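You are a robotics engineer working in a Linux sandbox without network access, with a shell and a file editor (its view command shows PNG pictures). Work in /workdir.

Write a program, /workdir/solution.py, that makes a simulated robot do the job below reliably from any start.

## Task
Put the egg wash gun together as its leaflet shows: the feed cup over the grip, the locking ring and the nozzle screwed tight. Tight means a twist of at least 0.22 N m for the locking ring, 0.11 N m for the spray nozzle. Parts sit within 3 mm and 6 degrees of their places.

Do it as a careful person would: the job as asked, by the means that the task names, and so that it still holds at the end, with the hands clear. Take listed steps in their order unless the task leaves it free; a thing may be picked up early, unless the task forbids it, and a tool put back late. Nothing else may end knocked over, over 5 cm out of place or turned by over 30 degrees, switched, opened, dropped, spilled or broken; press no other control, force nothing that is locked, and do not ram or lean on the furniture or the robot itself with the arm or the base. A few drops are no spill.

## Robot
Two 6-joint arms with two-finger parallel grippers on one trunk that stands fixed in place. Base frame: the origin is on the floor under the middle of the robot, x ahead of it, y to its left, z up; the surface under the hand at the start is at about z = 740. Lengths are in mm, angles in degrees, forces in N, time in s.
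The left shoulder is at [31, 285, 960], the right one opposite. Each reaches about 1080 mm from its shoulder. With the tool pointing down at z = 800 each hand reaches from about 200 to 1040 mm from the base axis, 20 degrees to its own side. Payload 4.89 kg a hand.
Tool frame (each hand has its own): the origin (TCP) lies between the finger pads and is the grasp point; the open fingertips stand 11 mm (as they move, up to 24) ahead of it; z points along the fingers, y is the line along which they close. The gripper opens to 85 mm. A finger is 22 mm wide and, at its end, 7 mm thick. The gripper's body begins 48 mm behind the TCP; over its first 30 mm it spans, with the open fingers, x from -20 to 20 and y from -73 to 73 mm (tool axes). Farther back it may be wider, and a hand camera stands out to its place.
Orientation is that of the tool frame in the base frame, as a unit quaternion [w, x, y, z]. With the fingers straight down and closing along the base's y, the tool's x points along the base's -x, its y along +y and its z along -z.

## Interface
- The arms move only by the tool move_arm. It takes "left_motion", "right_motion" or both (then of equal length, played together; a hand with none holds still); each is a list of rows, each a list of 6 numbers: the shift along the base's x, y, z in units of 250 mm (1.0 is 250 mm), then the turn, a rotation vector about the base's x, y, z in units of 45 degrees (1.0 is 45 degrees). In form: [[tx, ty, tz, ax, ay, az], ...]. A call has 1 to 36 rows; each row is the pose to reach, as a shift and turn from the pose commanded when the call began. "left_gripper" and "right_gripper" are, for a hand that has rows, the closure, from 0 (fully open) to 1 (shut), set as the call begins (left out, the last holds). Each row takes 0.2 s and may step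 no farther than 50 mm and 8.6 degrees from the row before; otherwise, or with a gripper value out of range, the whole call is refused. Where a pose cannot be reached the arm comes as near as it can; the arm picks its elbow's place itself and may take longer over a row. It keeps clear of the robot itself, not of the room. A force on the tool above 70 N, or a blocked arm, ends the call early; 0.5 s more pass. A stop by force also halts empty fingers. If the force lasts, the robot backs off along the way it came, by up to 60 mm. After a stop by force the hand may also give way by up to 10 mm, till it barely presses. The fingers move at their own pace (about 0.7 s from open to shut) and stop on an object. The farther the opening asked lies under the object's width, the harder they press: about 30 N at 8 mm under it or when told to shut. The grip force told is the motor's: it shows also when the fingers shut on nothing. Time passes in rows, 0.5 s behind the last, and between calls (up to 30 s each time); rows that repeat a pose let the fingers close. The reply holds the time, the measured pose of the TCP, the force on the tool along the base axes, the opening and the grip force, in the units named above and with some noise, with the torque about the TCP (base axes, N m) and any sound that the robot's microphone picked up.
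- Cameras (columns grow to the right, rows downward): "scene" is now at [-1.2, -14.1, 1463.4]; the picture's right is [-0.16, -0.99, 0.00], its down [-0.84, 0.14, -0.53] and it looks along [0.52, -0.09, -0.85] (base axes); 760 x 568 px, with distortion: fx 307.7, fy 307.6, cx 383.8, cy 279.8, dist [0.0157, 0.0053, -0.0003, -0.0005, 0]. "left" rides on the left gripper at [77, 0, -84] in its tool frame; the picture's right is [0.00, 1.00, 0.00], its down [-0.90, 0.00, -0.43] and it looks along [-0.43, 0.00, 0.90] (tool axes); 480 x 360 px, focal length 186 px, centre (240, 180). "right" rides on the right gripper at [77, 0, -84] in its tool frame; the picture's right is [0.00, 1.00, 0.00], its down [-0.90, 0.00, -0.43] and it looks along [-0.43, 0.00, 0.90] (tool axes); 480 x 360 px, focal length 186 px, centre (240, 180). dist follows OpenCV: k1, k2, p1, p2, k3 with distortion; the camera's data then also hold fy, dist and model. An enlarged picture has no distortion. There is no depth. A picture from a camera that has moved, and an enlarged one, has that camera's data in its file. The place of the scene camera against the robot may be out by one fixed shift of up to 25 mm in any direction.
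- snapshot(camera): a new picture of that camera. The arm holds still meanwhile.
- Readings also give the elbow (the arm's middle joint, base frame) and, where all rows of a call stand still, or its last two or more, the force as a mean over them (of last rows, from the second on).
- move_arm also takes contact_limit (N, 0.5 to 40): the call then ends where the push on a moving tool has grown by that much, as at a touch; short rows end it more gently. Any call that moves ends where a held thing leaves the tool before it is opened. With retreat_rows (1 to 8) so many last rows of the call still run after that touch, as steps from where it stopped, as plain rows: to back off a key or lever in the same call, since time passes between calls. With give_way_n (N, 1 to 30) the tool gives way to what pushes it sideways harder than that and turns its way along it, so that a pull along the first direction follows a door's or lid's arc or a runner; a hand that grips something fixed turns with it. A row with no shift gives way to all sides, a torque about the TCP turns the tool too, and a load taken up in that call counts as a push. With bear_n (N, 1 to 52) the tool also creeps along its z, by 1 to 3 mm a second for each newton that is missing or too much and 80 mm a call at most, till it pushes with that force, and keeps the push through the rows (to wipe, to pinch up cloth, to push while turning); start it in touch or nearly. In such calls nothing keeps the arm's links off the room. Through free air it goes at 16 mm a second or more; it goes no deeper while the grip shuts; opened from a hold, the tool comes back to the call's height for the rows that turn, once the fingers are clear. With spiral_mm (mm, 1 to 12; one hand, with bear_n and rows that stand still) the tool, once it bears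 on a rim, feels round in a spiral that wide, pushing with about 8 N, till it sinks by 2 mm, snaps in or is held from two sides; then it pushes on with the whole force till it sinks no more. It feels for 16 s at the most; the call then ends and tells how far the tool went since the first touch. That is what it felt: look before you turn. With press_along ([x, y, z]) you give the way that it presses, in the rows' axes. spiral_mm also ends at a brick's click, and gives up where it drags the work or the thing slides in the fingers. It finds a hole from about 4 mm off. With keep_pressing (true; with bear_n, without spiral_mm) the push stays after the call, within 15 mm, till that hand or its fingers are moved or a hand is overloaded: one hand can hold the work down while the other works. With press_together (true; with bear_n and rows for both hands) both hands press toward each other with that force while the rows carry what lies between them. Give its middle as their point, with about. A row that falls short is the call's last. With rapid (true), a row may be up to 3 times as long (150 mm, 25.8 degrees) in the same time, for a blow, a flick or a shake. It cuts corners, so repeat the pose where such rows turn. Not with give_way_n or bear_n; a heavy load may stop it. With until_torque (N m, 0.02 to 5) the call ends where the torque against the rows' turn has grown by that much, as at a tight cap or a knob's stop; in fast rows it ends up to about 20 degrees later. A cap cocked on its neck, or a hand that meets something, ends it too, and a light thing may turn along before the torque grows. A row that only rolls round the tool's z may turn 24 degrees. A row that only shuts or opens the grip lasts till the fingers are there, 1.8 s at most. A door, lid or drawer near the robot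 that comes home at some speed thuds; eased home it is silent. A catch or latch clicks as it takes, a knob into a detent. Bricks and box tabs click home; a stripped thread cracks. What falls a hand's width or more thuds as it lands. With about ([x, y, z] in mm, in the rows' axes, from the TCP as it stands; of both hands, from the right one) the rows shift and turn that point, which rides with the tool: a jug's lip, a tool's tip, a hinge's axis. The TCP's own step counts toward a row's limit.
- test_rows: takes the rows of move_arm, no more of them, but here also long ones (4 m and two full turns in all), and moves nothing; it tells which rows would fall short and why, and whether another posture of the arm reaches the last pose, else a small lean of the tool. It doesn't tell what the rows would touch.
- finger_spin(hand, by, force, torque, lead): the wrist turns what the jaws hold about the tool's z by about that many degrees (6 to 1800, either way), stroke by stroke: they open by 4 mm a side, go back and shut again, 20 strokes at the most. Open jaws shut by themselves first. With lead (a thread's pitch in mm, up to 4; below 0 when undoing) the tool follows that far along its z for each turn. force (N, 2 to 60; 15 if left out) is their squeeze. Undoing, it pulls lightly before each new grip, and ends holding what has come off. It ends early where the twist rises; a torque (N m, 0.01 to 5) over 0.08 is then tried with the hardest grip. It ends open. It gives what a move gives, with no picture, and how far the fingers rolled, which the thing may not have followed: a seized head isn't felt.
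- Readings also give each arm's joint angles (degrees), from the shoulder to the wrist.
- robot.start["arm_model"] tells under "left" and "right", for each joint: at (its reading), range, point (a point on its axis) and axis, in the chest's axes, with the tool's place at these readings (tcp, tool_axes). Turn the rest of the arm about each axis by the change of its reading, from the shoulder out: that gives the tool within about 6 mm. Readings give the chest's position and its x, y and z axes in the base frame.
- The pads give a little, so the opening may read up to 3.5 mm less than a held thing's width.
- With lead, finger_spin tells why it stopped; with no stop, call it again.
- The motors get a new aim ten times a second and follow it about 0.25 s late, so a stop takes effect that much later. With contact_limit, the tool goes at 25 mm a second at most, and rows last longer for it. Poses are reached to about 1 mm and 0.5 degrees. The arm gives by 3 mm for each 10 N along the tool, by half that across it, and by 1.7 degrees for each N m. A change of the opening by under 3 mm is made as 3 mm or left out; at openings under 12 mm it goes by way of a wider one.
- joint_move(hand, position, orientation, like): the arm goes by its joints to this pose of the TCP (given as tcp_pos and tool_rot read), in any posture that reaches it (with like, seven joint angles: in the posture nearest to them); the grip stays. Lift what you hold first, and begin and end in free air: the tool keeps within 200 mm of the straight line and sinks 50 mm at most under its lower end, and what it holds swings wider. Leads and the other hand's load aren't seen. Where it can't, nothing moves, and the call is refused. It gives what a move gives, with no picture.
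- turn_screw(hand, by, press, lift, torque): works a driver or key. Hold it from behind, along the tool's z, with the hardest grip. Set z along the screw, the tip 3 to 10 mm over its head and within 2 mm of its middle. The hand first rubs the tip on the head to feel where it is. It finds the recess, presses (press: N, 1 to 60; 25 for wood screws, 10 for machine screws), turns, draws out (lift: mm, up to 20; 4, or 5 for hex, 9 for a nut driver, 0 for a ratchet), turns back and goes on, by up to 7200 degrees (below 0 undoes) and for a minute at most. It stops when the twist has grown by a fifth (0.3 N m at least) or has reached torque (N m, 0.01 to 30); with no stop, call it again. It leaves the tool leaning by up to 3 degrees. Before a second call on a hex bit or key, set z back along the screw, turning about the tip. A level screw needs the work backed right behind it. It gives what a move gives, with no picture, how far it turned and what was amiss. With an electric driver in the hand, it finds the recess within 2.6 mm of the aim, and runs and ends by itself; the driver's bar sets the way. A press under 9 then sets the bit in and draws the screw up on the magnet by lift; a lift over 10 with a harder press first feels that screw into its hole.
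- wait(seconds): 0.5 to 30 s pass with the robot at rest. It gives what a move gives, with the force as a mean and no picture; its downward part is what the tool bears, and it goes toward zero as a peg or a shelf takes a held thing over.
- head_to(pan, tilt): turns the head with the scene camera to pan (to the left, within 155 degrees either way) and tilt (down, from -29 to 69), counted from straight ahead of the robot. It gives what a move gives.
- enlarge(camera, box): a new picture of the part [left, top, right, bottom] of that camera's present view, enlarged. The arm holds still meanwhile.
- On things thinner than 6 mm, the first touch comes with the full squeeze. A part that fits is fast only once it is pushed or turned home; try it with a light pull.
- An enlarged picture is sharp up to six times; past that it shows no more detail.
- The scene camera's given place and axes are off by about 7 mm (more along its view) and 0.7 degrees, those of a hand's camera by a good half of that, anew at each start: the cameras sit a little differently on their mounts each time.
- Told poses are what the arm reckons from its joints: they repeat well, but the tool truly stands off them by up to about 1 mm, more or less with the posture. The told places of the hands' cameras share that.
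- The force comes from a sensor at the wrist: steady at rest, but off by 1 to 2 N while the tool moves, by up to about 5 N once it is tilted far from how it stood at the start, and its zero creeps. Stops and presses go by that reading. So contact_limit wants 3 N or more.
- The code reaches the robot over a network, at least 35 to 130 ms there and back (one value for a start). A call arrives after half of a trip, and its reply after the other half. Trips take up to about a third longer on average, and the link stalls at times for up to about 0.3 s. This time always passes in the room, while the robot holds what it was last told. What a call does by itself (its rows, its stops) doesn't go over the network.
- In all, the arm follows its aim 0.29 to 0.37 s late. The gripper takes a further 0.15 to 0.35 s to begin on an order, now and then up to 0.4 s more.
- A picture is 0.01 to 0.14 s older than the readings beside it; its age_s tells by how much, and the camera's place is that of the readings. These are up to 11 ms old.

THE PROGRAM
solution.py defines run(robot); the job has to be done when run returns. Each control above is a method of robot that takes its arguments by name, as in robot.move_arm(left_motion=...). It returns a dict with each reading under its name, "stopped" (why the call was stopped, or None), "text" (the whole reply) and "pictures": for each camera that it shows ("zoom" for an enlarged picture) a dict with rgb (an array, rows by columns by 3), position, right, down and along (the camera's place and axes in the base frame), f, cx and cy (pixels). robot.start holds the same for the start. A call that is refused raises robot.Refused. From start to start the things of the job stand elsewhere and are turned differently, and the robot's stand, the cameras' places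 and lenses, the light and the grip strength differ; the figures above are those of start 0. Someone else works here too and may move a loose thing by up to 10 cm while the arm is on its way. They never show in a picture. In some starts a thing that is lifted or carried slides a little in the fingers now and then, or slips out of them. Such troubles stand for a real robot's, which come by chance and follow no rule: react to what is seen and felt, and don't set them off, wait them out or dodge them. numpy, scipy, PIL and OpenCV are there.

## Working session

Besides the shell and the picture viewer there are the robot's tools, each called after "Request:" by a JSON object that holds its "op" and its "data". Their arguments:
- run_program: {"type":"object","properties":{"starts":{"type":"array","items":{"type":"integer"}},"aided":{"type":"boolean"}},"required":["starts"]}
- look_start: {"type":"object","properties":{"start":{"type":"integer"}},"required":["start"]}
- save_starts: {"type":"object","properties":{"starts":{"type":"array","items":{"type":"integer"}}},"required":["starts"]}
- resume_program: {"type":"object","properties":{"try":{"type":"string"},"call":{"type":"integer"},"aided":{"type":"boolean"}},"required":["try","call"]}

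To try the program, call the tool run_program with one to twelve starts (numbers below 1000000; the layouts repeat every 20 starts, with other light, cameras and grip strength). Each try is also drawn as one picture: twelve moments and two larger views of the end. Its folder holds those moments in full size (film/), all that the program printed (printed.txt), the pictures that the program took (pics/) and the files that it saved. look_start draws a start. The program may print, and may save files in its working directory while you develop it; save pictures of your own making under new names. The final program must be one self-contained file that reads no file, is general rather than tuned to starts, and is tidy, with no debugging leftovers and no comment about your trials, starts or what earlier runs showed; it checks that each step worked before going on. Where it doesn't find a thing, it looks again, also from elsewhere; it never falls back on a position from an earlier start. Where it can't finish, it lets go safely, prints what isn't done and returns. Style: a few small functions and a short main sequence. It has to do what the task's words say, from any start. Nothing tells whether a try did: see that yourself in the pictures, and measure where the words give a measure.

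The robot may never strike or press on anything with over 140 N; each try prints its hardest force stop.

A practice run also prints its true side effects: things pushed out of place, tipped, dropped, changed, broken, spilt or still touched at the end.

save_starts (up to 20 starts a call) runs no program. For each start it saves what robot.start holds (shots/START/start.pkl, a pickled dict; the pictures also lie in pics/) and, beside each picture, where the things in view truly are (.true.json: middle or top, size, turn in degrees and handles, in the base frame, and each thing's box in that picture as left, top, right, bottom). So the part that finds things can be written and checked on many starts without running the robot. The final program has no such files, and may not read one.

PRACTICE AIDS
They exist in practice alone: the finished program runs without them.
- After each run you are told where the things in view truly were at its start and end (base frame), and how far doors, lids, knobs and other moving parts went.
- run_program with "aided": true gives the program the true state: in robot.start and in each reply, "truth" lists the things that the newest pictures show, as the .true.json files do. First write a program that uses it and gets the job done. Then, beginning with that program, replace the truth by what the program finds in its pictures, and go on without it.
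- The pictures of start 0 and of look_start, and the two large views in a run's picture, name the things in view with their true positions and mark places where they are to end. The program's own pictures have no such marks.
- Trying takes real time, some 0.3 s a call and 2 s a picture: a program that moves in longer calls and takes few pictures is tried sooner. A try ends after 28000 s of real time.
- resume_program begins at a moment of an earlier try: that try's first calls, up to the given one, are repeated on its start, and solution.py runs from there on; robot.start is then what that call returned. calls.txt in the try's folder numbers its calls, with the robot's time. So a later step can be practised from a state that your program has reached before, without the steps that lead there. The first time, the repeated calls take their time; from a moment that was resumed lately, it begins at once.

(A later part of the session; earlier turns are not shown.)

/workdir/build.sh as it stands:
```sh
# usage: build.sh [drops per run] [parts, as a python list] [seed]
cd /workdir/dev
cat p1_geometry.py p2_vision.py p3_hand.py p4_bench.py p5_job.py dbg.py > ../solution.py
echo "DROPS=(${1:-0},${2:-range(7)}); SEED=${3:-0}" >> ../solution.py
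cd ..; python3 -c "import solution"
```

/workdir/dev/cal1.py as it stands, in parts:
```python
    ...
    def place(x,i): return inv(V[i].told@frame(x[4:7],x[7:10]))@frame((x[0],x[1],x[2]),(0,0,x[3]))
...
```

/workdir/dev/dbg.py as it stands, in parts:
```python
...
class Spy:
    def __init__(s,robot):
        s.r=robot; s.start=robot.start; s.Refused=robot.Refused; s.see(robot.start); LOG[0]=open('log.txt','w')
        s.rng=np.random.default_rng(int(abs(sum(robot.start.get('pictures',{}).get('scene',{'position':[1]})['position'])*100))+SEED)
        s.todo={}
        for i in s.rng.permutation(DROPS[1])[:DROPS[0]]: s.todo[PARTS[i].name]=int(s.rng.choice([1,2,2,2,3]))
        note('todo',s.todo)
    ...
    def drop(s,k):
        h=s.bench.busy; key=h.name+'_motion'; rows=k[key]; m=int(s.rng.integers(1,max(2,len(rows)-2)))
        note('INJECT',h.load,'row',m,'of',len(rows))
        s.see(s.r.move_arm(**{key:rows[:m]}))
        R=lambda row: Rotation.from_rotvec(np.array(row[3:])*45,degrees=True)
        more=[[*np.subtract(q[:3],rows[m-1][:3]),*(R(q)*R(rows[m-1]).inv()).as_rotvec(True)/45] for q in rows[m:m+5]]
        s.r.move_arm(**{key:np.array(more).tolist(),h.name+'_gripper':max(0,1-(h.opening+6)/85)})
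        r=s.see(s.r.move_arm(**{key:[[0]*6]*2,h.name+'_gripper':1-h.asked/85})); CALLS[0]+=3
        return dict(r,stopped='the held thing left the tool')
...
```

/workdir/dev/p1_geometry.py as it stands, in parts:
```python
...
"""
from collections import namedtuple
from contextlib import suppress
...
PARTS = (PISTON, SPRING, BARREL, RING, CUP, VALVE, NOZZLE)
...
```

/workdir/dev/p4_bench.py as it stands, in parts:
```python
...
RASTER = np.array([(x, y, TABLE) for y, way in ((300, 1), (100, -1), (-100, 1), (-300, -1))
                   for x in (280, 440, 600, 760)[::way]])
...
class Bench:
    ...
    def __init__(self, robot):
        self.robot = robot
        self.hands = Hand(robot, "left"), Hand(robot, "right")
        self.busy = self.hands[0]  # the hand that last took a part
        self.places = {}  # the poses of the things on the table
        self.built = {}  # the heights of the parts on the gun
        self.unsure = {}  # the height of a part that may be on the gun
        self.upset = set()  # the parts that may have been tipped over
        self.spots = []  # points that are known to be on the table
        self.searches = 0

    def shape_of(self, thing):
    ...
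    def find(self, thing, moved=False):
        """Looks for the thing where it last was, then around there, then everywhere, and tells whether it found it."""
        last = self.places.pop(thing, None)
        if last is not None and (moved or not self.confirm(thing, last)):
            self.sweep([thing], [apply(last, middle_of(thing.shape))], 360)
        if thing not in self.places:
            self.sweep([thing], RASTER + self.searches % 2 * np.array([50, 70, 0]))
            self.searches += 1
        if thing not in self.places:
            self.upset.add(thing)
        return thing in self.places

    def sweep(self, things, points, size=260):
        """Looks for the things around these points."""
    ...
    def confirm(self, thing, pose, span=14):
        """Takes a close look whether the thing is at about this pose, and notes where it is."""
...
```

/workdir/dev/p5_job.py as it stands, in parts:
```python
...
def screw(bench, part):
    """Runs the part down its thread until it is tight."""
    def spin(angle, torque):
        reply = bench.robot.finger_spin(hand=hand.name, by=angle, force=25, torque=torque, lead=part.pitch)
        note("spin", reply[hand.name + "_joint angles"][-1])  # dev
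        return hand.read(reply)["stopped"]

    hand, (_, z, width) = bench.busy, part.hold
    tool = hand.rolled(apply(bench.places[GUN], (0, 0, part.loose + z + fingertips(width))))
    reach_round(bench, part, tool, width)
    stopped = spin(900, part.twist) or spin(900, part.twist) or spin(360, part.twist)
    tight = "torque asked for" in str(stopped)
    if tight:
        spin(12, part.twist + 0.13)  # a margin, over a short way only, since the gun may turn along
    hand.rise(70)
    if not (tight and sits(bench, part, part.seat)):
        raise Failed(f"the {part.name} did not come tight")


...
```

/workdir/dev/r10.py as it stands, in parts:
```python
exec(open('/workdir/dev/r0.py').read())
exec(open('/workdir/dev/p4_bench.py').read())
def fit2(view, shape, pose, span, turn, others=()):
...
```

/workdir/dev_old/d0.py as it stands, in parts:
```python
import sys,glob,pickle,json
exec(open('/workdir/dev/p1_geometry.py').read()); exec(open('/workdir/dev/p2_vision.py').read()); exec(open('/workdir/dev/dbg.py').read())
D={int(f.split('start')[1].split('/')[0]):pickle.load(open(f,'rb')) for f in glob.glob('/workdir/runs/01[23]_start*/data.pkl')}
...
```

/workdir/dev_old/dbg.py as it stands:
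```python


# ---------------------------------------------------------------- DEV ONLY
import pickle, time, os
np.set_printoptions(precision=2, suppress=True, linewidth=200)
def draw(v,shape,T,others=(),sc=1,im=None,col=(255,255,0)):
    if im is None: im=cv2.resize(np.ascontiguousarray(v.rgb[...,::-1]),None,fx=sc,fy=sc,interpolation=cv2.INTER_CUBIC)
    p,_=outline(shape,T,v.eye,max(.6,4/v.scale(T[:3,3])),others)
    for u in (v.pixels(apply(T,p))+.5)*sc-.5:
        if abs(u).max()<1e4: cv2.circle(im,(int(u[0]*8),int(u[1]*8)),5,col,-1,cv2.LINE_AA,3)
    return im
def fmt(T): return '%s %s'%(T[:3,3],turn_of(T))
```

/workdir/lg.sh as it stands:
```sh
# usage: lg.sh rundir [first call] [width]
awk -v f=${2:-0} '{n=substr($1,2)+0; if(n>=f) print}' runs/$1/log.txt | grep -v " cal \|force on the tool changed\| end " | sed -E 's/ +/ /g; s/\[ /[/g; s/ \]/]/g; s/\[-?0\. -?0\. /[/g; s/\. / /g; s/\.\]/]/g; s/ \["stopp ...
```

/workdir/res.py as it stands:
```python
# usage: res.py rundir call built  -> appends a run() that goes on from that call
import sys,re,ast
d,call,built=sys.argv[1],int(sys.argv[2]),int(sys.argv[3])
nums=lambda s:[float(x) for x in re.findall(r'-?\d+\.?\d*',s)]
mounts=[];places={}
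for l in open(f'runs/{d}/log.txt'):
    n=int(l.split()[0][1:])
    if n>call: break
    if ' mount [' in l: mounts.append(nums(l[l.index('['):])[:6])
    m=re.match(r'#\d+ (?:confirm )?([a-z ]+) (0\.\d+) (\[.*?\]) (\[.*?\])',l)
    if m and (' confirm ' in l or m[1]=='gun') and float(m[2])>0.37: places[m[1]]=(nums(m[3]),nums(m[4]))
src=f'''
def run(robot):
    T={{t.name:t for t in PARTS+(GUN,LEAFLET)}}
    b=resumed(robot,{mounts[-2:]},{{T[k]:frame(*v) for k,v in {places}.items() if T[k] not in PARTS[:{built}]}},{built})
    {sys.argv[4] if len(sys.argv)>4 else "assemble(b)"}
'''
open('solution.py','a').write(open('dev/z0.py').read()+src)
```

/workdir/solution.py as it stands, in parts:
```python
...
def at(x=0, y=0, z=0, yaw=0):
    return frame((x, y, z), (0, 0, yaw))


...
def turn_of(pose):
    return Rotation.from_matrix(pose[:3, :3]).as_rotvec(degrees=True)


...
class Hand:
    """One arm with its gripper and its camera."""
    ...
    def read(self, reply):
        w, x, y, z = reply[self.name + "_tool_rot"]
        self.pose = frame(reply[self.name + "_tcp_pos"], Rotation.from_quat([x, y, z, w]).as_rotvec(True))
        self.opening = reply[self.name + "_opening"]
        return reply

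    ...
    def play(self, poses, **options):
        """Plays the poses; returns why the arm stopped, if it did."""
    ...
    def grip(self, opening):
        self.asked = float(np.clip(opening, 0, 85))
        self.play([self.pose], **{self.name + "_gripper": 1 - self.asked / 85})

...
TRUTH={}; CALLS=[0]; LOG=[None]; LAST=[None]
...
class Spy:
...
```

```bash
cd /workdir; cat turns.py; sh lg.sh 057_start148 285 150 | sed 's/the twist at the wrist rose to the torque asked for/TQ/g' | head -20; echo; sh lg.sh 057_start142 163 170 | grep -v guess | head -32
```

```text
import glob,re,sys
for d in sorted(glob.glob('runs/'+sys.argv[1]+'*')):
    try: L=open(d+'/log.txt').read().split('\n')
    except: continue
    rel={}; g=0
    for l in L:
        m=re.match(r'#\d+ gun .*T:\[.*\] \[.* (-?[\d.]+)\] t',l)
        if m: g=float(m.group(1))
        m=re.match(r'#\d+ sits (locking ring|spray nozzle) .*T:\[.* ([\d.]+) *\] \[.* (-?[\d.]+)\] t',l)
        if m: rel.setdefault(m.group(1),[]).append((float(m.group(2)),float(m.group(3))-g))
    print(d[5:],*['%s %d'%(k[-4:],1080+(v[-2][1]-v[-1][1]+180)%360-180) for k,v in rel.items() if len(v)>1])
#287 gun 0.56 [539.8 -69.0] [52.2] T:[540.0 -69.2] [52] t0
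#289 load spray nozzle 0.54 27.9 [0.18 -0.02 1.1] x0.1 t-0.0 exp [539.9 -69.7 936.0] [0.29 -0.2 -157.5] T:[540 -70 937] [23] t1
#292 down stopped in row 7 (left hand): the force -1.0 T:[540 -69 883] [23] t0
#296 gun 0.57 [539.5 -69.0] [52.4] T:[540.0 -69.2] [52] t0
#296 sits spray nozzle 0.58 -1.2 [539.4 -68.9 881.7] [52.4] T:[540 -69 883] [23] t0
#300 finger_spin None ['fingers rolled: 900.0', 'strokes: 7']
#300 spin 0.20
#301 finger_spin TQ ['fingers rolled: 151.0', 'strokes: 4', 'stopped: the twist at the wrist rose to 
#301 spin 7.7
#302 finger_spin None ['fingers rolled: 12.0', 'strokes: 1']
#302 spin -4.4
#305 gun 0.58 [539.3 -68.8] [52.3] T:[540.0 -69.2] [52] t0
#305 sits spray nozzle 0.61 -1.0 [539.2 -68.6 877.4] [52.3] T:[540 -69 878] [35] t0

#163 gun 0.52 [590.2 14.3] [-61.3] T:[590.9 14.4] [-61] t0
#163 sits spring 0.68 0.68 [588.7 13.3 811.2] [-61.3] T:[590 14 811] [-43] t0
#163 pick pump barrel 246.2 left tilt 0 roll -6 width 18 put tilt 0 roll -6
#170 hover pump barrel 0.71 [581.5 145.2] [9.5] T:[582 146] [70] t0
#173 gripped 18.0 23.1 [0.13 0.06 0.64]
#175 load pump barrel 0.57 18.0 [-0.08 -0.58 0.37] x0.6 t-0.2 exp [581.4 145.4 751.2] [9.5] T:[581 145 751] [70] t0
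#176 move_arm stopped in row 7 (left hand): the held thing left the tool; the commanded pose is now the measured one ['stopped in row 7 (left hand): the held thing left t
#176 FAILED stopped in row 7 (left hand): the held thing left the tool; the commanded pose is now the measured one
#177 move_arm None ['heard: thud, thud']
#183 confirm gun 0.53 [590.4 14.3] [-61.4] T:[590.9 14.4] [-61] t0
#219 candidate pump barrel 0.60 0.00
#231 confirm pump barrel 0.53 [628.1 162.0 760.1] [-4.3 99.9 3.6] T:[663 165 726] [98] t101
#231 candidate pump barrel 0.56 100.0
#242 confirm pump barrel 0.50 [628.4 161.8 760.1] [-4.2 99.9 3.5] T:[663 165 726] [98] t101
#242 candidate pump barrel 0.53 77.0
#254 confirm pump barrel 0.31 [662.2 164.4 753.0] [110.1 3.7 -138.4] T:[663 165 726] [98] t101
#254 candidate pump barrel 0.50 100.0
#264 confirm pump barrel 0.53 [628.0 161.8 760.1] [-4.4 99.9 3.7] T:[663 165 726] [98] t101
#264 candidate pump barrel 0.49 77.0
#275 confirm pump barrel 0.51 [627.9 162.0 760.1] [-3.8 99.9 3.2] T:[663 165 726] [98] t101
#275 candidate pump barrel 0.48 77.0
#286 confirm pump barrel 0.53 [628.0 161.8 760.1] [-4.2 99.9 3.5] T:[663 165 726] [98] t101
#286 candidate pump barrel 0.30 0.00
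#297 confirm pump barrel 0.50 [628.0 162.1 760.1] [-3.9 99.9 3.3] T:[663 165 726] [98] t101
#297 candidate pump barrel 0.29 77.0
#308 confirm pump barrel 0.28 [198.8 182.9 760.1] [-1.0 100 0.9] T:[663 165 726] [98] t101
#310 gun 0.54 [589.2 16.2] [-61.7] T:[590.9 14.4] [-61] t0
#310 sits pump barrel 0.28 -5.5 [589.3 16.3 810.9] [-61.9] T:[663 165 726] [98] t101
#312 gun 0.44 [591.1 14.6] [-62.3] T:[590.9 14.4] [-61] t0
#312 sits pump barrel 0.21 -7.9 [591.1 14.6 808.5] [-62.6] T:[663 165 726] [98] t101
#315 gun 0.49 [592.9 16.8] [-62.1] T:[590.9 14.4] [-61] t0
#315 sits pump barrel 0.26 -6.0 [592.8 16.8 810.4] [-62.1] T:[663 165 726] [98] t101
```

View /workdir/runs/057_start142/film.png

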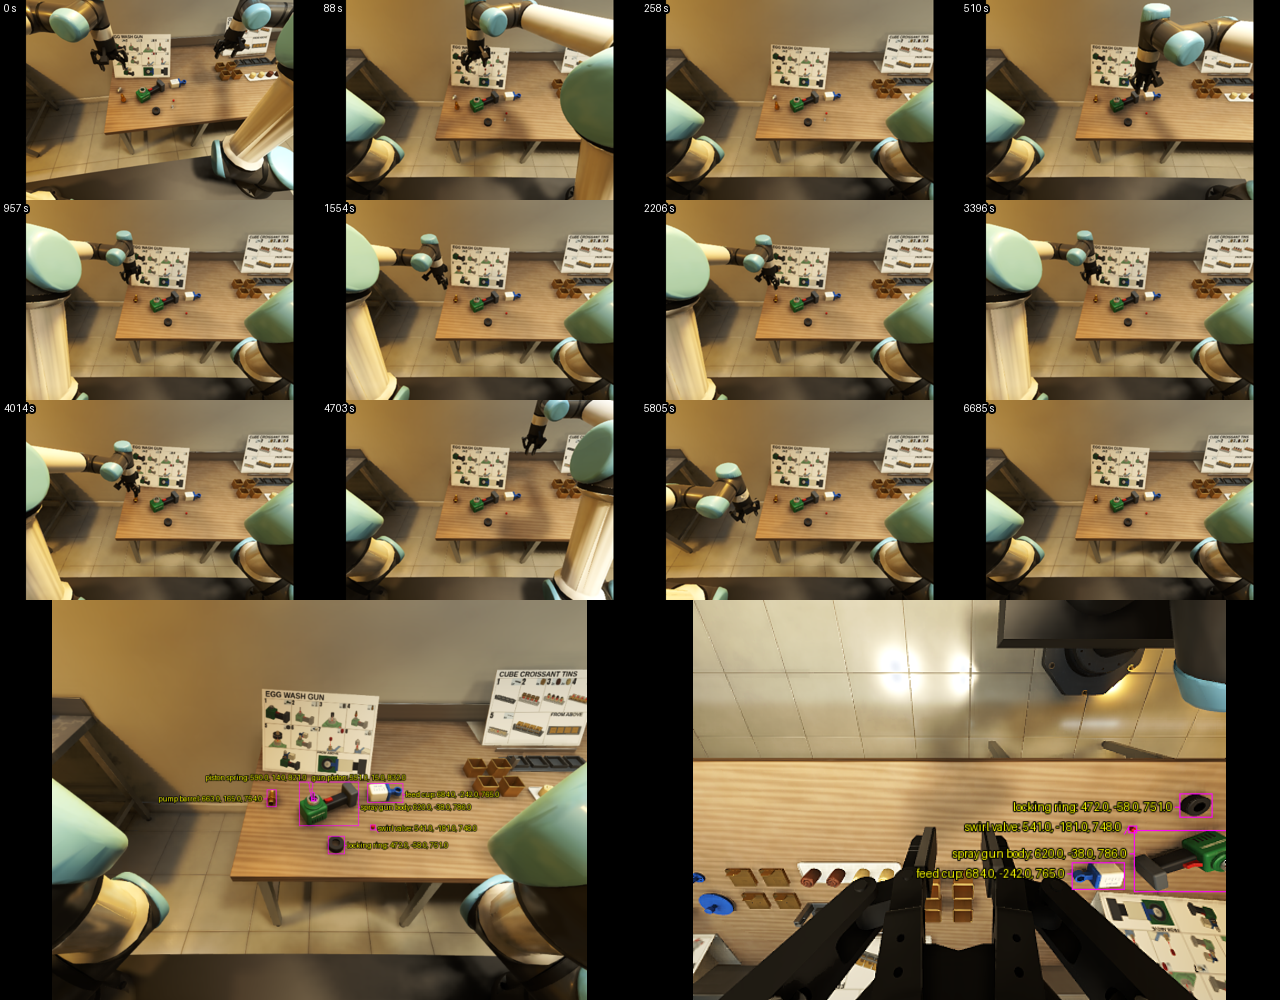

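```bash
cd /workdir; sh build.sh; cat >> solution.py <<'E'

def run(robot):
    robot = Spy(robot)
    r = robot.wait(seconds=0.5); name = "left"
    hand = Hand.__new__(Hand); hand.robot, hand.name, hand.mount, hand.load = robot, name, np.eye(4), None
    hand.read(r)
    def torque(n=8):
        t = np.array([robot.wait(seconds=0.5)[name + "_wrist_torque"][2] for _ in range(n)])
        return t.mean(), t.std()
    def yaw():
        robot.snapshot(camera=name); return TRUTH["spray nozzle"]["yaw"], TRUTH["spray gun body"]["yaw"]
    print("open", np.round(torque(), 3), yaw())
    hand.grip(0)
    base = hand.pose
    print("shut", np.round(torque(), 3), yaw())
    for a in (1, 2, 3, 5, 7, 9, 12, 15, 18, 22):
        hand.play([base @ at(yaw=a)])
        print(a, "%.1f" % turn_of(inv(base) @ hand.pose)[2], np.round(torque(), 3), yaw())
E
```

```text
(no output)
```

Request:
{"op": "resume_program", "data": {"try": "057_start148", "call": 302, "aided": true}}

```text
start 148: the program ran to its end; ended at 1116 s after 120 calls; force stops 0; side effects: gun nozzle is still touched; picture: runs/058_start148/film.png
truly, at the start (base frame, mm): spray gun body middle [576.0, -19.0, 786.0], turned 59.0 degrees; gun piston middle [402.0, 96.0, 766.0], turned 16.0 degrees; piston spring middle [448.0, 102.0, 750.0], turned -178.0 degrees; pump barrel middle [455.0, 157.0, 776.0], turned 168.0 degrees; feed cup middle [410.0, -107.0, 765.0], turned -28.0 degrees; swirl valve middle [476.0, -186.0, 748.0], turned -169.0 degrees; locking ring middle [695.0, 248.0, 751.0], turned -74.0 degrees; spray nozzle middle [607.0, 139.0, 754.0], turned -176.0 degrees; leaflet middle [810.0, -81.0, 873.0], turned -102.0 degrees
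truly, at the end (base frame, mm): spray gun body middle [577.0, -21.0, 786.0], turned 50.0 degrees; pump barrel middle [539.0, -67.0, 853.0], turned 170.0 degrees; feed cup middle [567.0, -33.0, 863.0], turned 50.0 degrees; locking ring middle [539.0, -67.0, 830.0], turned -131.0 degrees; spray nozzle middle [539.0, -67.0, 896.0], turned 22.0 degrees; leaflet middle [810.0, -81.0, 873.0], turned -102.0 degrees
open [0. 0.] (35.0, 52.0)
shut [0. 0.] (35.0, 52.0)
1 0.5 [0.13 0.01] (34.0, 52.0)
2 2.2 [0.15 0.02] (33.0, 52.0)
3 3.0 [0.14 0.02] (32.0, 52.0)
5 4.9 [0.15 0.01] (30.0, 52.0)
7 6.6 [0.18 0.03] (28.0, 52.0)
9 9.4 [0.16 0.02] (26.0, 52.0)
12 11.9 [0.17 0.01] (24.0, 52.0)
15 15.0 [0.24 0.04] (23.0, 52.0)
18 17.8 [0.27 0.04] (23.0, 52.0)
22 22.1 [0.2  0.04] (22.0, 50.0)
```

```bash
cd /workdir; ls runs/039_start100 | grep -v "^[ko][0-9]"; cat runs/039_start100/printed.txt | head; grep " end gun" runs/039_start100/log.txt; grep -n "finger_spin\| gun 0" runs/039_start100/log.txt | sed -E 's/ +/ /g; s/the twist at the wrist rose to the torque asked for/TQ/g' | cut -c1-120 | grep -B1 -A1 finger_spin | head -12
```

```text
calls.txt
film
film.png
log.txt
pics
printed.txt
solution.py
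Not done (the feed cup was not found): feed cup, swirl valve, spray nozzle
#889 end gun T:[472.96  32.43 740.  ] [  0.   0. 140.] t0
165:#434 gun 0.47 [472.49 34.37 740. ] [ 0. 0. -32.84] T:[473.85 35.41 740. ] [ 0. 0. -35.] t0
167:#439 finger_spin None ['fingers rolled: 1050.0', 'strokes: 7']
169:#440 finger_spin TQ ['fingers rolled: 241.0', 'strokes: 5', 'stopped: TQ']
171:#445 gun 0.37 [470.9 31.4 740. ] [ 0. 0. -30.26] T:[472.28 32.06 740. ] [ 0. 0. 142.] t0
--
188:#535 confirm gun 0.51 [472.07 30.66 740. ] [ 0. 0. 138.92] T:[472.28 32.06 740. ] [ 0. 0. 142.] t0
189:#543 finger_spin TQ ['fingers rolled: 1.0', 'strokes: 2', 'stopped: TQ']
191:#547 gun 0.52 [471.35 31.39 740. ] [ 0. 0. 140.97] T:[472.96 32.43 740. ] [ 0. 0. 140.] t0
```

```bash
cd /workdir; python3 - <<'E'
def sub(f,a,b):
    s=open(f).read(); assert s.count(a)==1,(f,a,s.count(a)); open(f,'w').write(s.replace(a,b))
sub('dev/p5_job.py','''    stopped = spin(900, part.twist) or spin(900, part.twist) or spin(360, part.twist)
''','''    torque = max(part.twist, 0.16)  # well above the sensor's noise
    stopped = spin(900, torque) or spin(900, torque) or spin(360, torque)
''')
sub('dev/p4_bench.py','''        self.searches = 0
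''','''        self.misses = Counter()  # how many times in a row each thing was not found
''')
sub('dev/p1_geometry.py','from collections import namedtuple','from collections import Counter, namedtuple')
sub('dev/p4_bench.py','''        if thing not in self.places:
            self.sweep([thing], RASTER + self.searches % 2 * np.array([50, 70, 0]))
            self.searches += 1
        if thing not in self.places:
            self.upset.add(thing)
        return thing in self.places
''','''        if thing not in self.places and self.misses[thing] < 4:
            self.sweep([thing], RASTER + self.misses[thing] % 2 * np.array([50, 70, 0]))
        self.misses[thing] = 0 if thing in self.places else self.misses[thing] + 1
        if self.misses[thing] == 1:
            self.upset.add(thing)
            self.review()
        return thing in self.places

    def review(self):
        """Forgets the parts that are no longer where they were: a missing thing may lie in their place."""
        for part in PARTS:
            if part in self.places and not self.confirm(part, self.places.pop(part)):
                self.upset.add(part)
''')
E
sh build.sh; python3 res.py 057_start142 176 2 "b.busy=b.hands[0]; b.places.pop(BARREL); b.upset.add(BARREL); recover(b); fasten(b,BARREL)"
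```

```text
(no output)
```

Request:
{"op": "resume_program", "data": {"try": "057_start142", "call": 176, "aided": true}}

```text
start 142: the program ran to its end; ended at 1413 s after 271 calls; force stops 0; side effects: gun nozzle on the floor; picture: runs/059_start142/film.png
truly, at the start (base frame, mm): spray gun body middle [620.0, -38.0, 786.0], turned -61.0 degrees; gun piston middle [725.0, -99.0, 766.0], turned -100.0 degrees; piston spring middle [493.0, -165.0, 750.0], turned -62.0 degrees; pump barrel middle [582.0, 146.0, 776.0], turned 70.0 degrees; feed cup middle [684.0, -242.0, 765.0], turned 96.0 degrees; swirl valve middle [541.0, -181.0, 748.0], turned -82.0 degrees; locking ring middle [472.0, -58.0, 751.0], turned -146.0 degrees; spray nozzle middle [673.0, 180.0, 754.0], turned 160.0 degrees; cube tin middle [715.0, -610.0, 767.0], turned -90.0 degrees; cube tin middle [815.0, -610.0, 767.0], turned -90.0 degrees; cube tin middle [715.0, -702.0, 767.0], turned -90.0 degrees; cube tin middle [815.0, -702.0, 767.0], turned -90.0 degrees; leaflet middle [888.0, 3.0, 873.0], turned -96.0 degrees
truly, at the end (base frame, mm): spray gun body middle [620.0, -38.0, 786.0], turned -61.0 degrees; gun piston middle [591.0, 14.0, 833.0], turned -87.0 degrees; piston spring middle [591.0, 14.0, 821.0], turned -43.0 degrees; pump barrel middle [592.0, 14.0, 853.0], turned -61.0 degrees; feed cup middle [684.0, -242.0, 765.0], turned 96.0 degrees; swirl valve middle [541.0, -181.0, 748.0], turned -82.0 degrees; locking ring middle [472.0, -58.0, 751.0], turned -146.0 degrees; spray nozzle middle [862.0, 296.0, 14.0], turned -167.0 degrees; leaflet middle [888.0, 3.0, 873.0], turned -96.0 degrees
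```

```bash
cd /workdir; d=$(ls runs | tail -1); sh lg.sh $d 0 130 | grep -v "guess\|candidate" | head -50
```

```text
#0 todo {}
#1 wait None ['heard: thud, thud']
#8 confirm gun 0.54 [590.4 14.1] [-61.4] T:[590.9 14.4] [-61] t0
#56 confirm pump barrel 0.53 [628.4 161.9 760.1] [-4.5 99.9 3.8] T:[663 165 726] [98] t101
#67 confirm pump barrel 0.50 [628.2 161.9 760.1] [-4.0 99.9 3.3] T:[663 165 726] [98] t101
#78 confirm pump barrel 0.52 [628.3 161.8 760.1] [-4.5 99.9 3.8] T:[663 165 726] [98] t101
#89 confirm pump barrel 0.53 [627.9 161.9 760.1] [-4 99.9 3.3] T:[663 165 726] [98] t101
#100 confirm pump barrel 0.53 [627.9 161.9 760.1] [-4.1 99.9 3.4] T:[663 165 726] [98] t101
#111 confirm pump barrel 0.52 [628.2 161.6 760.1] [-4.5 99.9 3.8] T:[663 165 726] [98] t101
#122 confirm pump barrel 0.49 [628.3 161.7 760.1] [-4.3 99.9 3.6] T:[663 165 726] [98] t101
#132 confirm pump barrel 0.22 [210.4 155.1 753.0] [-0.65 77 0.81] T:[663 165 726] [98] t101
#138 confirm locking ring 0.63 [471.0 -58.4] [0] T:[472 -58] [-146] t0
#140 confirm feed cup 0.60 [686.8 -286.9 739.5] [96.0] T:[688.6 -286.4] [96] t0
#143 confirm swirl valve 0.70 [540.3 -181.9] [0] T:[541 -181] [-82] t0
#156 confirm spray nozzle 0.33 [649.8 166.6 753.8] [-7.8 89.7 7.8] T:[879.5 300.0 14] [120.4 13.7 -120.4] t90
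#158 gun 0.51 [589.4 15.6] [-61.8] T:[590.9 14.4] [-61] t0
#158 sits pump barrel 0.29 -6.2 [589.5 15.9 810.2] [-62.7] T:[663 165 726] [98] t101
#160 gun 0.43 [590.8 14.7] [-62] T:[590.9 14.4] [-61] t0
#160 sits pump barrel 0.21 -8.2 [590.8 14.6 808.2] [-62.1] T:[663 165 726] [98] t101
#163 gun 0.50 [591.1 16.6] [-61.4] T:[590.9 14.4] [-61] t0
#163 sits pump barrel 0.23 -7.3 [591.2 16.5 809.1] [-60.9] T:[663 165 726] [98] t101
#163 FAILED the pump barrel was not found
#170 confirm gun 0.53 [590.3 14.1] [-61.6] T:[590.9 14.4] [-61] t0
#218 confirm pump barrel 0.51 [628.1 162.1 760.1] [-3.8 99.9 3.2] T:[663 165 726] [98] t101
#218 pick pump barrel 175.1 left tilt 35 roll -170 width 24.3 put tilt 65 roll 15
#222 hover pump barrel 0.59 [628.0 162.5 760.1] [-3.7 99.9 3.1] T:[663 165 726] [98] t101
#225 gripped 23.3 25.6 [0.82 -0.04 -0.28]
#227 load pump barrel 0.52 23.3 [-0.17 0.15 -0.51] x0.5 t-0.1 exp [627.6 162.3 772.3] [-3.8 99.9 3.2] T:[663 165 738] [98] t100
#245 confirm pump barrel 0.65 [653.0 171.8] [-13.6] T:[654 172] [-73] t0
#245 pick pump barrel 242.4 right tilt 0 roll -19 width 18 put tilt 0 roll 0
#252 hover pump barrel 0.53 [652.6 171.8] [-12.8] T:[654 172] [-73] t0
#255 gripped 18.0 21.1 [0.23 -0.14 0.04]
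#257 load pump barrel 0.50 18.0 [0.24 0.01 -0.46] x0.1 t-0.1 exp [652.7 171.5 751.5] [-12.8] T:[653 172 752] [-73] t0
#260 gun 0.51 [590.2 14.2] [-60.9] T:[590.9 14.4] [-61] t0
#262 load pump barrel 0.52 18.0 [0.25 0.15 -0.56] x0.0 t-0.4 exp [590.6 14.1 894.1] [0.02 -0.11 -0.98] T:[592 15 894] [-61] t0
#265 down stopped in row 10 (right hand): the forc 13.5 T:[591 15 829] [-61] t3
#266 load pump barrel 0.46 18.0 [0.94] x0.4 t-0.0 exp [590.2 14.5 830] [0.04 0.25 -0.98] T:[591 15 829] [-61] t3
#267 move_arm stopped in row 3 (right hand): it sank and bears again, or is held from two sides; the commanded pose is now the mea
#267 spiral -0.99 [-0.2, 0.8, -0.4] [591.2 13.3 815.5] [0.76 0.68 -0.87] T:[592 14 817] [-61] t2
#271 gun 0.54 [590.8 13.6] [-61.4] T:[590.9 14.4] [-61] t0
#271 sits pump barrel 0.61 -1.0 [591.0 13.6 815.4] [-61.2] T:[592 14 817] [-61] t0
```

```bash
cd /workdir; sed -i 's/choice(\[1,2,2,2,3\])/choice([1,1,2,2,2])/; s/m=int(s.rng.integers(1,max(2,len(rows)-2)))/m=int(s.rng.integers(min(3,len(rows)-3),min(14,len(rows)-2)))/' dev/dbg.py; sh build.sh 3
```

```text
(no output)
```

Request:
{"op": "run_program", "data": {"starts": [150,151,152,153,154,155,156,157], "aided": true}}

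```text
start 150: the program ran to its end; ended at 1558 s after 587 calls; force stops 0; side effects: none; picture: runs/060_start150/film.png
truly, at the start (base frame, mm): spray gun body middle [485.0, -15.0, 786.0], turned -90.0 degrees; gun piston middle [272.0, 24.0, 766.0], turned -37.0 degrees; piston spring middle [580.0, 25.0, 750.0], turned 35.0 degrees; pump barrel middle [366.0, 208.0, 776.0], turned 119.0 degrees; feed cup middle [502.0, -182.0, 765.0], turned -156.0 degrees; swirl valve middle [612.0, 211.0, 748.0], turned 136.0 degrees; locking ring middle [370.0, 123.0, 751.0], turned 52.0 degrees; spray nozzle middle [392.0, 26.0, 754.0], turned -72.0 degrees; leaflet middle [748.0, 4.0, 873.0], turned -93.0 degrees
truly, at the end (base frame, mm): spray gun body middle [467.0, -12.0, 786.0], turned -107.0 degrees; piston spring middle [485.0, 45.0, 821.0], turned -18.0 degrees; pump barrel middle [486.0, 45.0, 853.0], turned 133.0 degrees; feed cup middle [524.0, -158.0, 765.0], turned -138.0 degrees; swirl valve middle [612.0, 211.0, 748.0], turned 136.0 degrees; locking ring middle [485.0, 45.0, 830.0], turned 22.0 degrees; spray nozzle middle [392.0, 26.0, 754.0], turned -72.0 degrees; cube tin middle [565.0, -652.0, 767.0], turned -90.0 degrees; cube tin middle [565.0, -560.0, 767.0], turned -90.0 degrees; frozen plain dough roll middle [545.0, -775.0, 764.0], turned -90.0 degrees
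Not done (the feed cup was no longer there): feed cup, swirl valve, spray nozzle

start 151: the program ran to its end; ended at 1483 s after 513 calls; force stops 0; side effects: none; picture: runs/060_start151/film.png
truly, at the start (base frame, mm): spray gun body middle [488.0, 150.0, 786.0], turned 178.0 degrees; gun piston middle [385.0, 231.0, 766.0], turned 142.0 degrees; piston spring middle [438.0, 9.0, 750.0], turned -141.0 degrees; pump barrel middle [474.0, 318.0, 776.0], turned 80.0 degrees; feed cup middle [375.0, -190.0, 765.0], turned 82.0 degrees; swirl valve middle [492.0, 17.0, 748.0], turned 113.0 degrees; locking ring middle [536.0, 292.0, 751.0], turned -93.0 degrees; spray nozzle middle [448.0, 79.0, 754.0], turned -175.0 degrees; leaflet middle [792.0, 8.0, 873.0], turned -84.0 degrees
truly, at the end (base frame, mm): spray gun body middle [491.0, 160.0, 786.0], turned 167.0 degrees; gun piston middle [549.0, 146.0, 832.0], turned 175.0 degrees; piston spring middle [549.0, 146.0, 821.0], turned -133.0 degrees; pump barrel middle [549.0, 147.0, 853.0], turned 47.0 degrees; feed cup middle [506.0, 157.0, 863.0], turned 167.0 degrees; swirl valve middle [549.0, 146.0, 893.0], turned 62.0 degrees; locking ring middle [549.0, 147.0, 830.0], turned 17.0 degrees; spray nozzle middle [549.0, 147.0, 896.0], turned -150.0 degrees; frozen plain dough roll middle [595.0, -725.0, 764.0], turned -90.0 degrees; cube tin middle [615.0, -602.0, 767.0], turned -90.0 degrees

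start 152: the program ran to its end; ended at 1427 s after 501 calls; force stops 0; side effects: none; picture: runs/060_start152/film.png
truly, at the start (base frame, mm): spray gun body middle [557.0, -136.0, 786.0], turned -106.0 degrees; gun piston middle [551.0, 21.0, 766.0], turned 114.0 degrees; piston spring middle [387.0, 106.0, 750.0], turned 104.0 degrees; pump barrel middle [379.0, -7.0, 776.0], turned 92.0 degrees; feed cup middle [539.0, -339.0, 765.0], turned -61.0 degrees; swirl valve middle [445.0, -144.0, 748.0], turned 154.0 degrees; locking ring middle [499.0, 114.0, 751.0], turned 124.0 degrees; spray nozzle middle [441.0, 252.0, 754.0], turned -3.0 degrees; leaflet middle [822.0, -10.0, 873.0], turned -107.0 degrees; cube tin middle [665.0, -560.0, 767.0], turned -90.0 degrees; cube tin middle [765.0, -560.0, 767.0], turned -90.0 degrees; cube tin middle [665.0, -652.0, 767.0], turned -90.0 degrees; cube tin middle [765.0, -652.0, 767.0], turned -90.0 degrees
truly, at the end (base frame, mm): spray gun body middle [553.0, -131.0, 786.0], turned -113.0 degrees; gun piston middle [577.0, -76.0, 832.0], turned -67.0 degrees; pump barrel middle [576.0, -76.0, 853.0], turned 127.0 degrees; feed cup middle [559.0, -117.0, 863.0], turned -113.0 degrees; swirl valve middle [577.0, -76.0, 893.0], turned 160.0 degrees; locking ring middle [577.0, -76.0, 830.0], turned 87.0 degrees; spray nozzle middle [576.0, -76.0, 896.0], turned 112.0 degrees

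start 153: the program ran to its end; ended at 1505 s after 555 calls; force stops 0; side effects: none; picture: runs/060_start153/film.png
truly, at the start (base frame, mm): spray gun body middle [561.0, 34.0, 786.0], turned 112.0 degrees; gun piston middle [436.0, 43.0, 766.0], turned 47.0 degrees; piston spring middle [553.0, 307.0, 750.0], turned -131.0 degrees; pump barrel middle [371.0, 219.0, 776.0], turned 54.0 degrees; feed cup middle [419.0, -208.0, 765.0], turned 115.0 degrees; swirl valve middle [586.0, 180.0, 748.0], turned 42.0 degrees; locking ring middle [466.0, 232.0, 751.0], turned -39.0 degrees; spray nozzle middle [387.0, -36.0, 754.0], turned 2.0 degrees; leaflet middle [788.0, 103.0, 873.0], turned -93.0 degrees
truly, at the end (base frame, mm): spray gun body middle [561.0, 33.0, 786.0], turned 112.0 degrees; gun piston middle [584.0, -23.0, 832.0], turned 24.0 degrees; piston spring middle [583.0, -22.0, 821.0], turned -171.0 degrees; pump barrel middle [584.0, -23.0, 853.0], turned 52.0 degrees; feed cup middle [567.0, 19.0, 863.0], turned 112.0 degrees; swirl valve middle [584.0, -23.0, 893.0], turned -132.0 degrees; locking ring middle [584.0, -22.0, 830.0], turned -1.0 degrees; spray nozzle middle [584.0, -23.0, 896.0], turned -128.0 degrees; cube tin middle [615.0, -602.0, 767.0], turned -90.0 degrees

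start 154: the program ran to its end; ended at 1719 s after 682 calls; force stops 0; side effects: gun spring on the floor; picture: runs/060_start154/film.png
truly, at the start (base frame, mm): spray gun body middle [396.0, 12.0, 786.0], turned 166.0 degrees; gun piston middle [391.0, 259.0, 766.0], turned -11.0 degrees; piston spring middle [663.0, 219.0, 750.0], turned -139.0 degrees; pump barrel middle [361.0, 165.0, 776.0], turned 123.0 degrees; feed cup middle [460.0, -154.0, 765.0], turned 46.0 degrees; swirl valve middle [339.0, -204.0, 748.0], turned -76.0 degrees; locking ring middle [551.0, 166.0, 751.0], turned -56.0 degrees; spray nozzle middle [547.0, 0.0, 754.0], turned -168.0 degrees; leaflet middle [744.0, -81.0, 873.0], turned -79.0 degrees; cube tin middle [615.0, -560.0, 767.0], turned -90.0 degrees; cube tin middle [715.0, -560.0, 767.0], turned -90.0 degrees
truly, at the end (base frame, mm): spray gun body middle [396.0, 12.0, 786.0], turned 166.0 degrees; gun piston middle [454.0, -2.0, 832.0], turned -58.0 degrees; piston spring middle [846.0, 81.0, 10.0], turned -16.0 degrees; pump barrel middle [361.0, 165.0, 776.0], turned 123.0 degrees; feed cup middle [460.0, -154.0, 765.0], turned 46.0 degrees; swirl valve middle [339.0, -204.0, 748.0], turned -76.0 degrees; locking ring middle [551.0, 166.0, 751.0], turned -56.0 degrees; spray nozzle middle [547.0, 0.0, 754.0], turned -168.0 degrees; cube tin middle [615.0, -652.0, 767.0], turned -90.0 degrees; cube tin middle [615.0, -560.0, 767.0], turned -90.0 degrees
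Not done (the spring was not found): spring, pump barrel, locking ring, feed cup, swirl valve, spray nozzle

start 155: the program ran to its end; ended at 1594 s after 571 calls; force stops 0; side effects: none; picture: runs/060_start155/film.png
truly, at the start (base frame, mm): spray gun body middle [684.0, -6.0, 786.0], turned -82.0 degrees; gun piston middle [434.0, 34.0, 766.0], turned -49.0 degrees; piston spring middle [715.0, 132.0, 750.0], turned -167.0 degrees; pump barrel middle [601.0, 220.0, 776.0], turned 125.0 degrees; feed cup middle [558.0, -258.0, 765.0], turned -166.0 degrees; swirl valve middle [498.0, 12.0, 748.0], turned -28.0 degrees; locking ring middle [436.0, -24.0, 751.0], turned 97.0 degrees; spray nozzle middle [599.0, 70.0, 754.0], turned -161.0 degrees; cube tin middle [715.0, -560.0, 767.0], turned -90.0 degrees; cube tin middle [815.0, -560.0, 767.0], turned -90.0 degrees; cube tin middle [715.0, -652.0, 767.0], turned -90.0 degrees
truly, at the end (base frame, mm): spray gun body middle [681.0, -7.0, 786.0], turned -87.0 degrees; gun piston middle [678.0, 53.0, 832.0], turned 104.0 degrees; piston spring middle [678.0, 53.0, 821.0], turned -101.0 degrees; pump barrel middle [678.0, 53.0, 853.0], turned 153.0 degrees; feed cup middle [680.0, 9.0, 863.0], turned -87.0 degrees; swirl valve middle [678.0, 53.0, 893.0], turned -25.0 degrees; locking ring middle [678.0, 53.0, 830.0], turned 66.0 degrees; spray nozzle middle [678.0, 53.0, 896.0], turned -28.0 degrees

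start 156: the program ran to its end; ended at 1569 s after 573 calls; force stops 0; side effects: none; picture: runs/060_start156/film.png
truly, at the start (base frame, mm): spray gun body middle [371.0, 92.0, 786.0], turned -179.0 degrees; gun piston middle [475.0, 3.0, 766.0], turned -98.0 degrees; piston spring middle [380.0, -132.0, 750.0], turned -167.0 degrees; pump barrel middle [561.0, 160.0, 776.0], turned 142.0 degrees; feed cup middle [362.0, -334.0, 765.0], turned 62.0 degrees; swirl valve middle [255.0, -56.0, 748.0], turned 105.0 degrees; locking ring middle [284.0, 193.0, 751.0], turned -136.0 degrees; spray nozzle middle [548.0, 25.0, 754.0], turned -65.0 degrees; leaflet middle [735.0, -31.0, 873.0], turned -82.0 degrees; cube tin middle [565.0, -560.0, 767.0], turned -90.0 degrees; cube tin middle [665.0, -560.0, 767.0], turned -90.0 degrees
truly, at the end (base frame, mm): spray gun body middle [369.0, 103.0, 786.0], turned 170.0 degrees; gun piston middle [428.0, 93.0, 832.0], turned 65.0 degrees; piston spring middle [429.0, 93.0, 821.0], turned -155.0 degrees; pump barrel middle [429.0, 93.0, 853.0], turned 110.0 degrees; feed cup middle [385.0, 101.0, 863.0], turned 170.0 degrees; locking ring middle [429.0, 93.0, 830.0], turned -148.0 degrees; spray nozzle middle [429.0, 93.0, 896.0], turned 17.0 degrees; cube tin middle [565.0, -652.0, 767.0], turned -90.0 degrees; cube tin middle [565.0, -560.0, 767.0], turned -90.0 degrees; frozen plain dough roll middle [545.0, -775.0, 764.0], turned -90.0 degrees

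start 157: the program ran to its end; ended at 1921 s after 651 calls; force stops 0; side effects: gun piston on the floor; picture: runs/060_start157/film.png
truly, at the start (base frame, mm): spray gun body middle [629.0, 94.0, 786.0], turned -89.0 degrees; gun piston middle [420.0, 239.0, 766.0], turned 70.0 degrees; piston spring middle [558.0, 81.0, 750.0], turned -164.0 degrees; pump barrel middle [563.0, 333.0, 776.0], turned 40.0 degrees; feed cup middle [594.0, -98.0, 765.0], turned 54.0 degrees; swirl valve middle [433.0, 44.0, 748.0], turned -1.0 degrees; locking ring middle [716.0, 186.0, 751.0], turned 13.0 degrees; spray nozzle middle [781.0, 341.0, 754.0], turned 27.0 degrees
truly, at the end (base frame, mm): spray gun body middle [629.0, 94.0, 786.0], turned -89.0 degrees; gun piston middle [897.0, 249.0, 7.0], turned 99.0 degrees; piston spring middle [558.0, 81.0, 750.0], turned -164.0 degrees; pump barrel middle [563.0, 333.0, 776.0], turned 40.0 degrees; feed cup middle [594.0, -98.0, 765.0], turned 54.0 degrees; swirl valve middle [433.0, 44.0, 748.0], turned -1.0 degrees; locking ring middle [716.0, 186.0, 751.0], turned 13.0 degrees; spray nozzle middle [781.0, 341.0, 754.0], turned 27.0 degrees
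Not done (the piston was not found): piston, spring, pump barrel, locking ring, feed cup, swirl valve, spray nozzle
```

```bash
cd /workdir; p=$(ls runs | tail -1 | cut -c1-3); for d in runs/$p*; do echo "== $d"; grep "FAILED\|INJECT" $d/log.txt | grep -v "FAILED the held thing left" | cut -c1-70; done; python3 turns.py $p
```

```text
== runs/060_start150
#120 INJECT piston row 12 of 22
#228 INJECT spring row 12 of 22
#405 INJECT feed cup row 8 of 20
#458 FAILED the feed cup was no longer there
#475 FAILED the feed cup was no longer there
#491 FAILED the feed cup was no longer there
#506 FAILED the feed cup was no longer there
#522 FAILED the feed cup was no longer there
#537 FAILED the feed cup was no longer there
#553 FAILED the feed cup was no longer there
#568 FAILED the feed cup was no longer there
#584 FAILED the feed cup was no longer there
== runs/060_start151
#138 INJECT spring row 3 of 7
#226 INJECT pump barrel row 4 of 7
#310 INJECT locking ring row 12 of 18
== runs/060_start152
#129 INJECT piston row 6 of 17
#267 INJECT locking ring row 4 of 22
#367 INJECT feed cup row 3 of 7
== runs/060_start153
#145 FAILED the fingers did not close on the spring
#230 INJECT locking ring row 11 of 22
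#330 INJECT feed cup row 4 of 7
#417 INJECT swirl valve row 6 of 20
== runs/060_start154
#142 INJECT spring row 5 of 22
#263 FAILED the spring was not found
#364 FAILED the spring was not found
#493 FAILED the spring was not found
#619 FAILED the spring was not found
#631 FAILED the spring was not found
#643 FAILED the spring was not found
#655 FAILED the spring was not found
#667 FAILED the spring was not found
#679 FAILED the spring was not found
== runs/060_start155
#125 INJECT piston row 4 of 22
#242 FAILED the fingers did not close on the spring
#307 INJECT pump barrel row 4 of 7
#483 INJECT spray nozzle row 6 of 21
== runs/060_start156
#131 INJECT piston row 3 of 14
#233 FAILED the piston did not go onto the gun
#287 INJECT spring row 4 of 7
#395 INJECT locking ring row 3 of 7
== runs/060_start157
#119 INJECT piston row 3 of 7
#260 FAILED the piston was not found
#369 FAILED the piston was not found
#479 FAILED the piston was not found
#588 FAILED the piston was not found
#600 FAILED the piston was not found
#612 FAILED the piston was not found
#624 FAILED the piston was not found
#636 FAILED the piston was not found
#648 FAILED the piston was not found
060_start150 ring 1092
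060_start151 ring 1094 zzle 1080
060_start152 ring 1092 zzle 1080
060_start153 ring 1091 zzle 1080
060_start154
060_start155 ring 1098 zzle 1078
060_start156 ring 1092 zzle 1095
060_start157
```

```bash
cd /workdir; ls; ls runs | tail -15; wc -l dev/*.py; cat final.sh; cat build.sh
```

```text
build.sh
chk.sh
dev
dev_old
final.sh
lg.sh
m.png
mont.py
pics
res.py
runs
shots
solution.py
start0
turns.py
057_start145
057_start146
057_start147
057_start148
057_start149
058_start148
059_start142
060_start150
060_start151
060_start152
060_start153
060_start154
060_start155
060_start156
060_start157
    57 dev/base0.py
    29 dev/cal1.py
    29 dev/cal2.py
    10 dev/d0.py
    35 dev/d1.py
    58 dev/d2.py
    17 dev/d3.py
    78 dev/dbg.py
    28 dev/e1.py
    38 dev/e2.py
    29 dev/e3.py
    22 dev/e4.py
    13 dev/e5.py
    46 dev/geo.py
     9 dev/m1.py
   269 dev/p1_geometry.py
   184 dev/p2_vision.py
   182 dev/p3_hand.py
   230 dev/p4_bench.py
   381 dev/p5_job.py
    12 dev/r0.py
    24 dev/r1.py
    29 dev/r10.py
    15 dev/r11.py
    16 dev/r12.py
    23 dev/r13.py
    30 dev/r14.py
    15 dev/r15.py
    29 dev/r16.py
    38 dev/r17.py
    14 dev/r2.py
    11 dev/r3.py
     9 dev/r4.py
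    16 dev/r5.py
     5 dev/r6.py
    22 dev/r7.py
    15 dev/r8.py
    25 dev/r9.py
     8 dev/t1.py
    41 dev/t2.py
    10 dev/t3.py
    17 dev/t4.py
     8 dev/t5.py
    15 dev/t6.py
   107 dev/vis.py
    92 dev/x1.py
    20 dev/x2.py
    20 dev/x3.py
    25 dev/x4.py
    21 dev/x5.py
    20 dev/x6.py
    18 dev/y1.py
    13 dev/z0.py
    26 dev/z1.py
  2553 total
# usage: final.sh  -> solution.py without the development aids
cd /workdir/dev
cat p1_geometry.py p2_vision.py p3_hand.py p4_bench.py p5_job.py | grep -v '# dev$' > ../solution.py
cd ..; python3 -c "import solution"; awk 'length>120{print FILENAME": "FNR": "length}' solution.py; wc -l solution.py
# usage: build.sh [drops per run] [parts, as a python list] [seed]
cd /workdir/dev
cat p1_geometry.py p2_vision.py p3_hand.py p4_bench.py p5_job.py dbg.py > ../solution.py
echo "DROPS=(${1:-0},${2:-range(7)}); SEED=${3:-0}" >> ../solution.py
cd ..; python3 -c "import solution"
```

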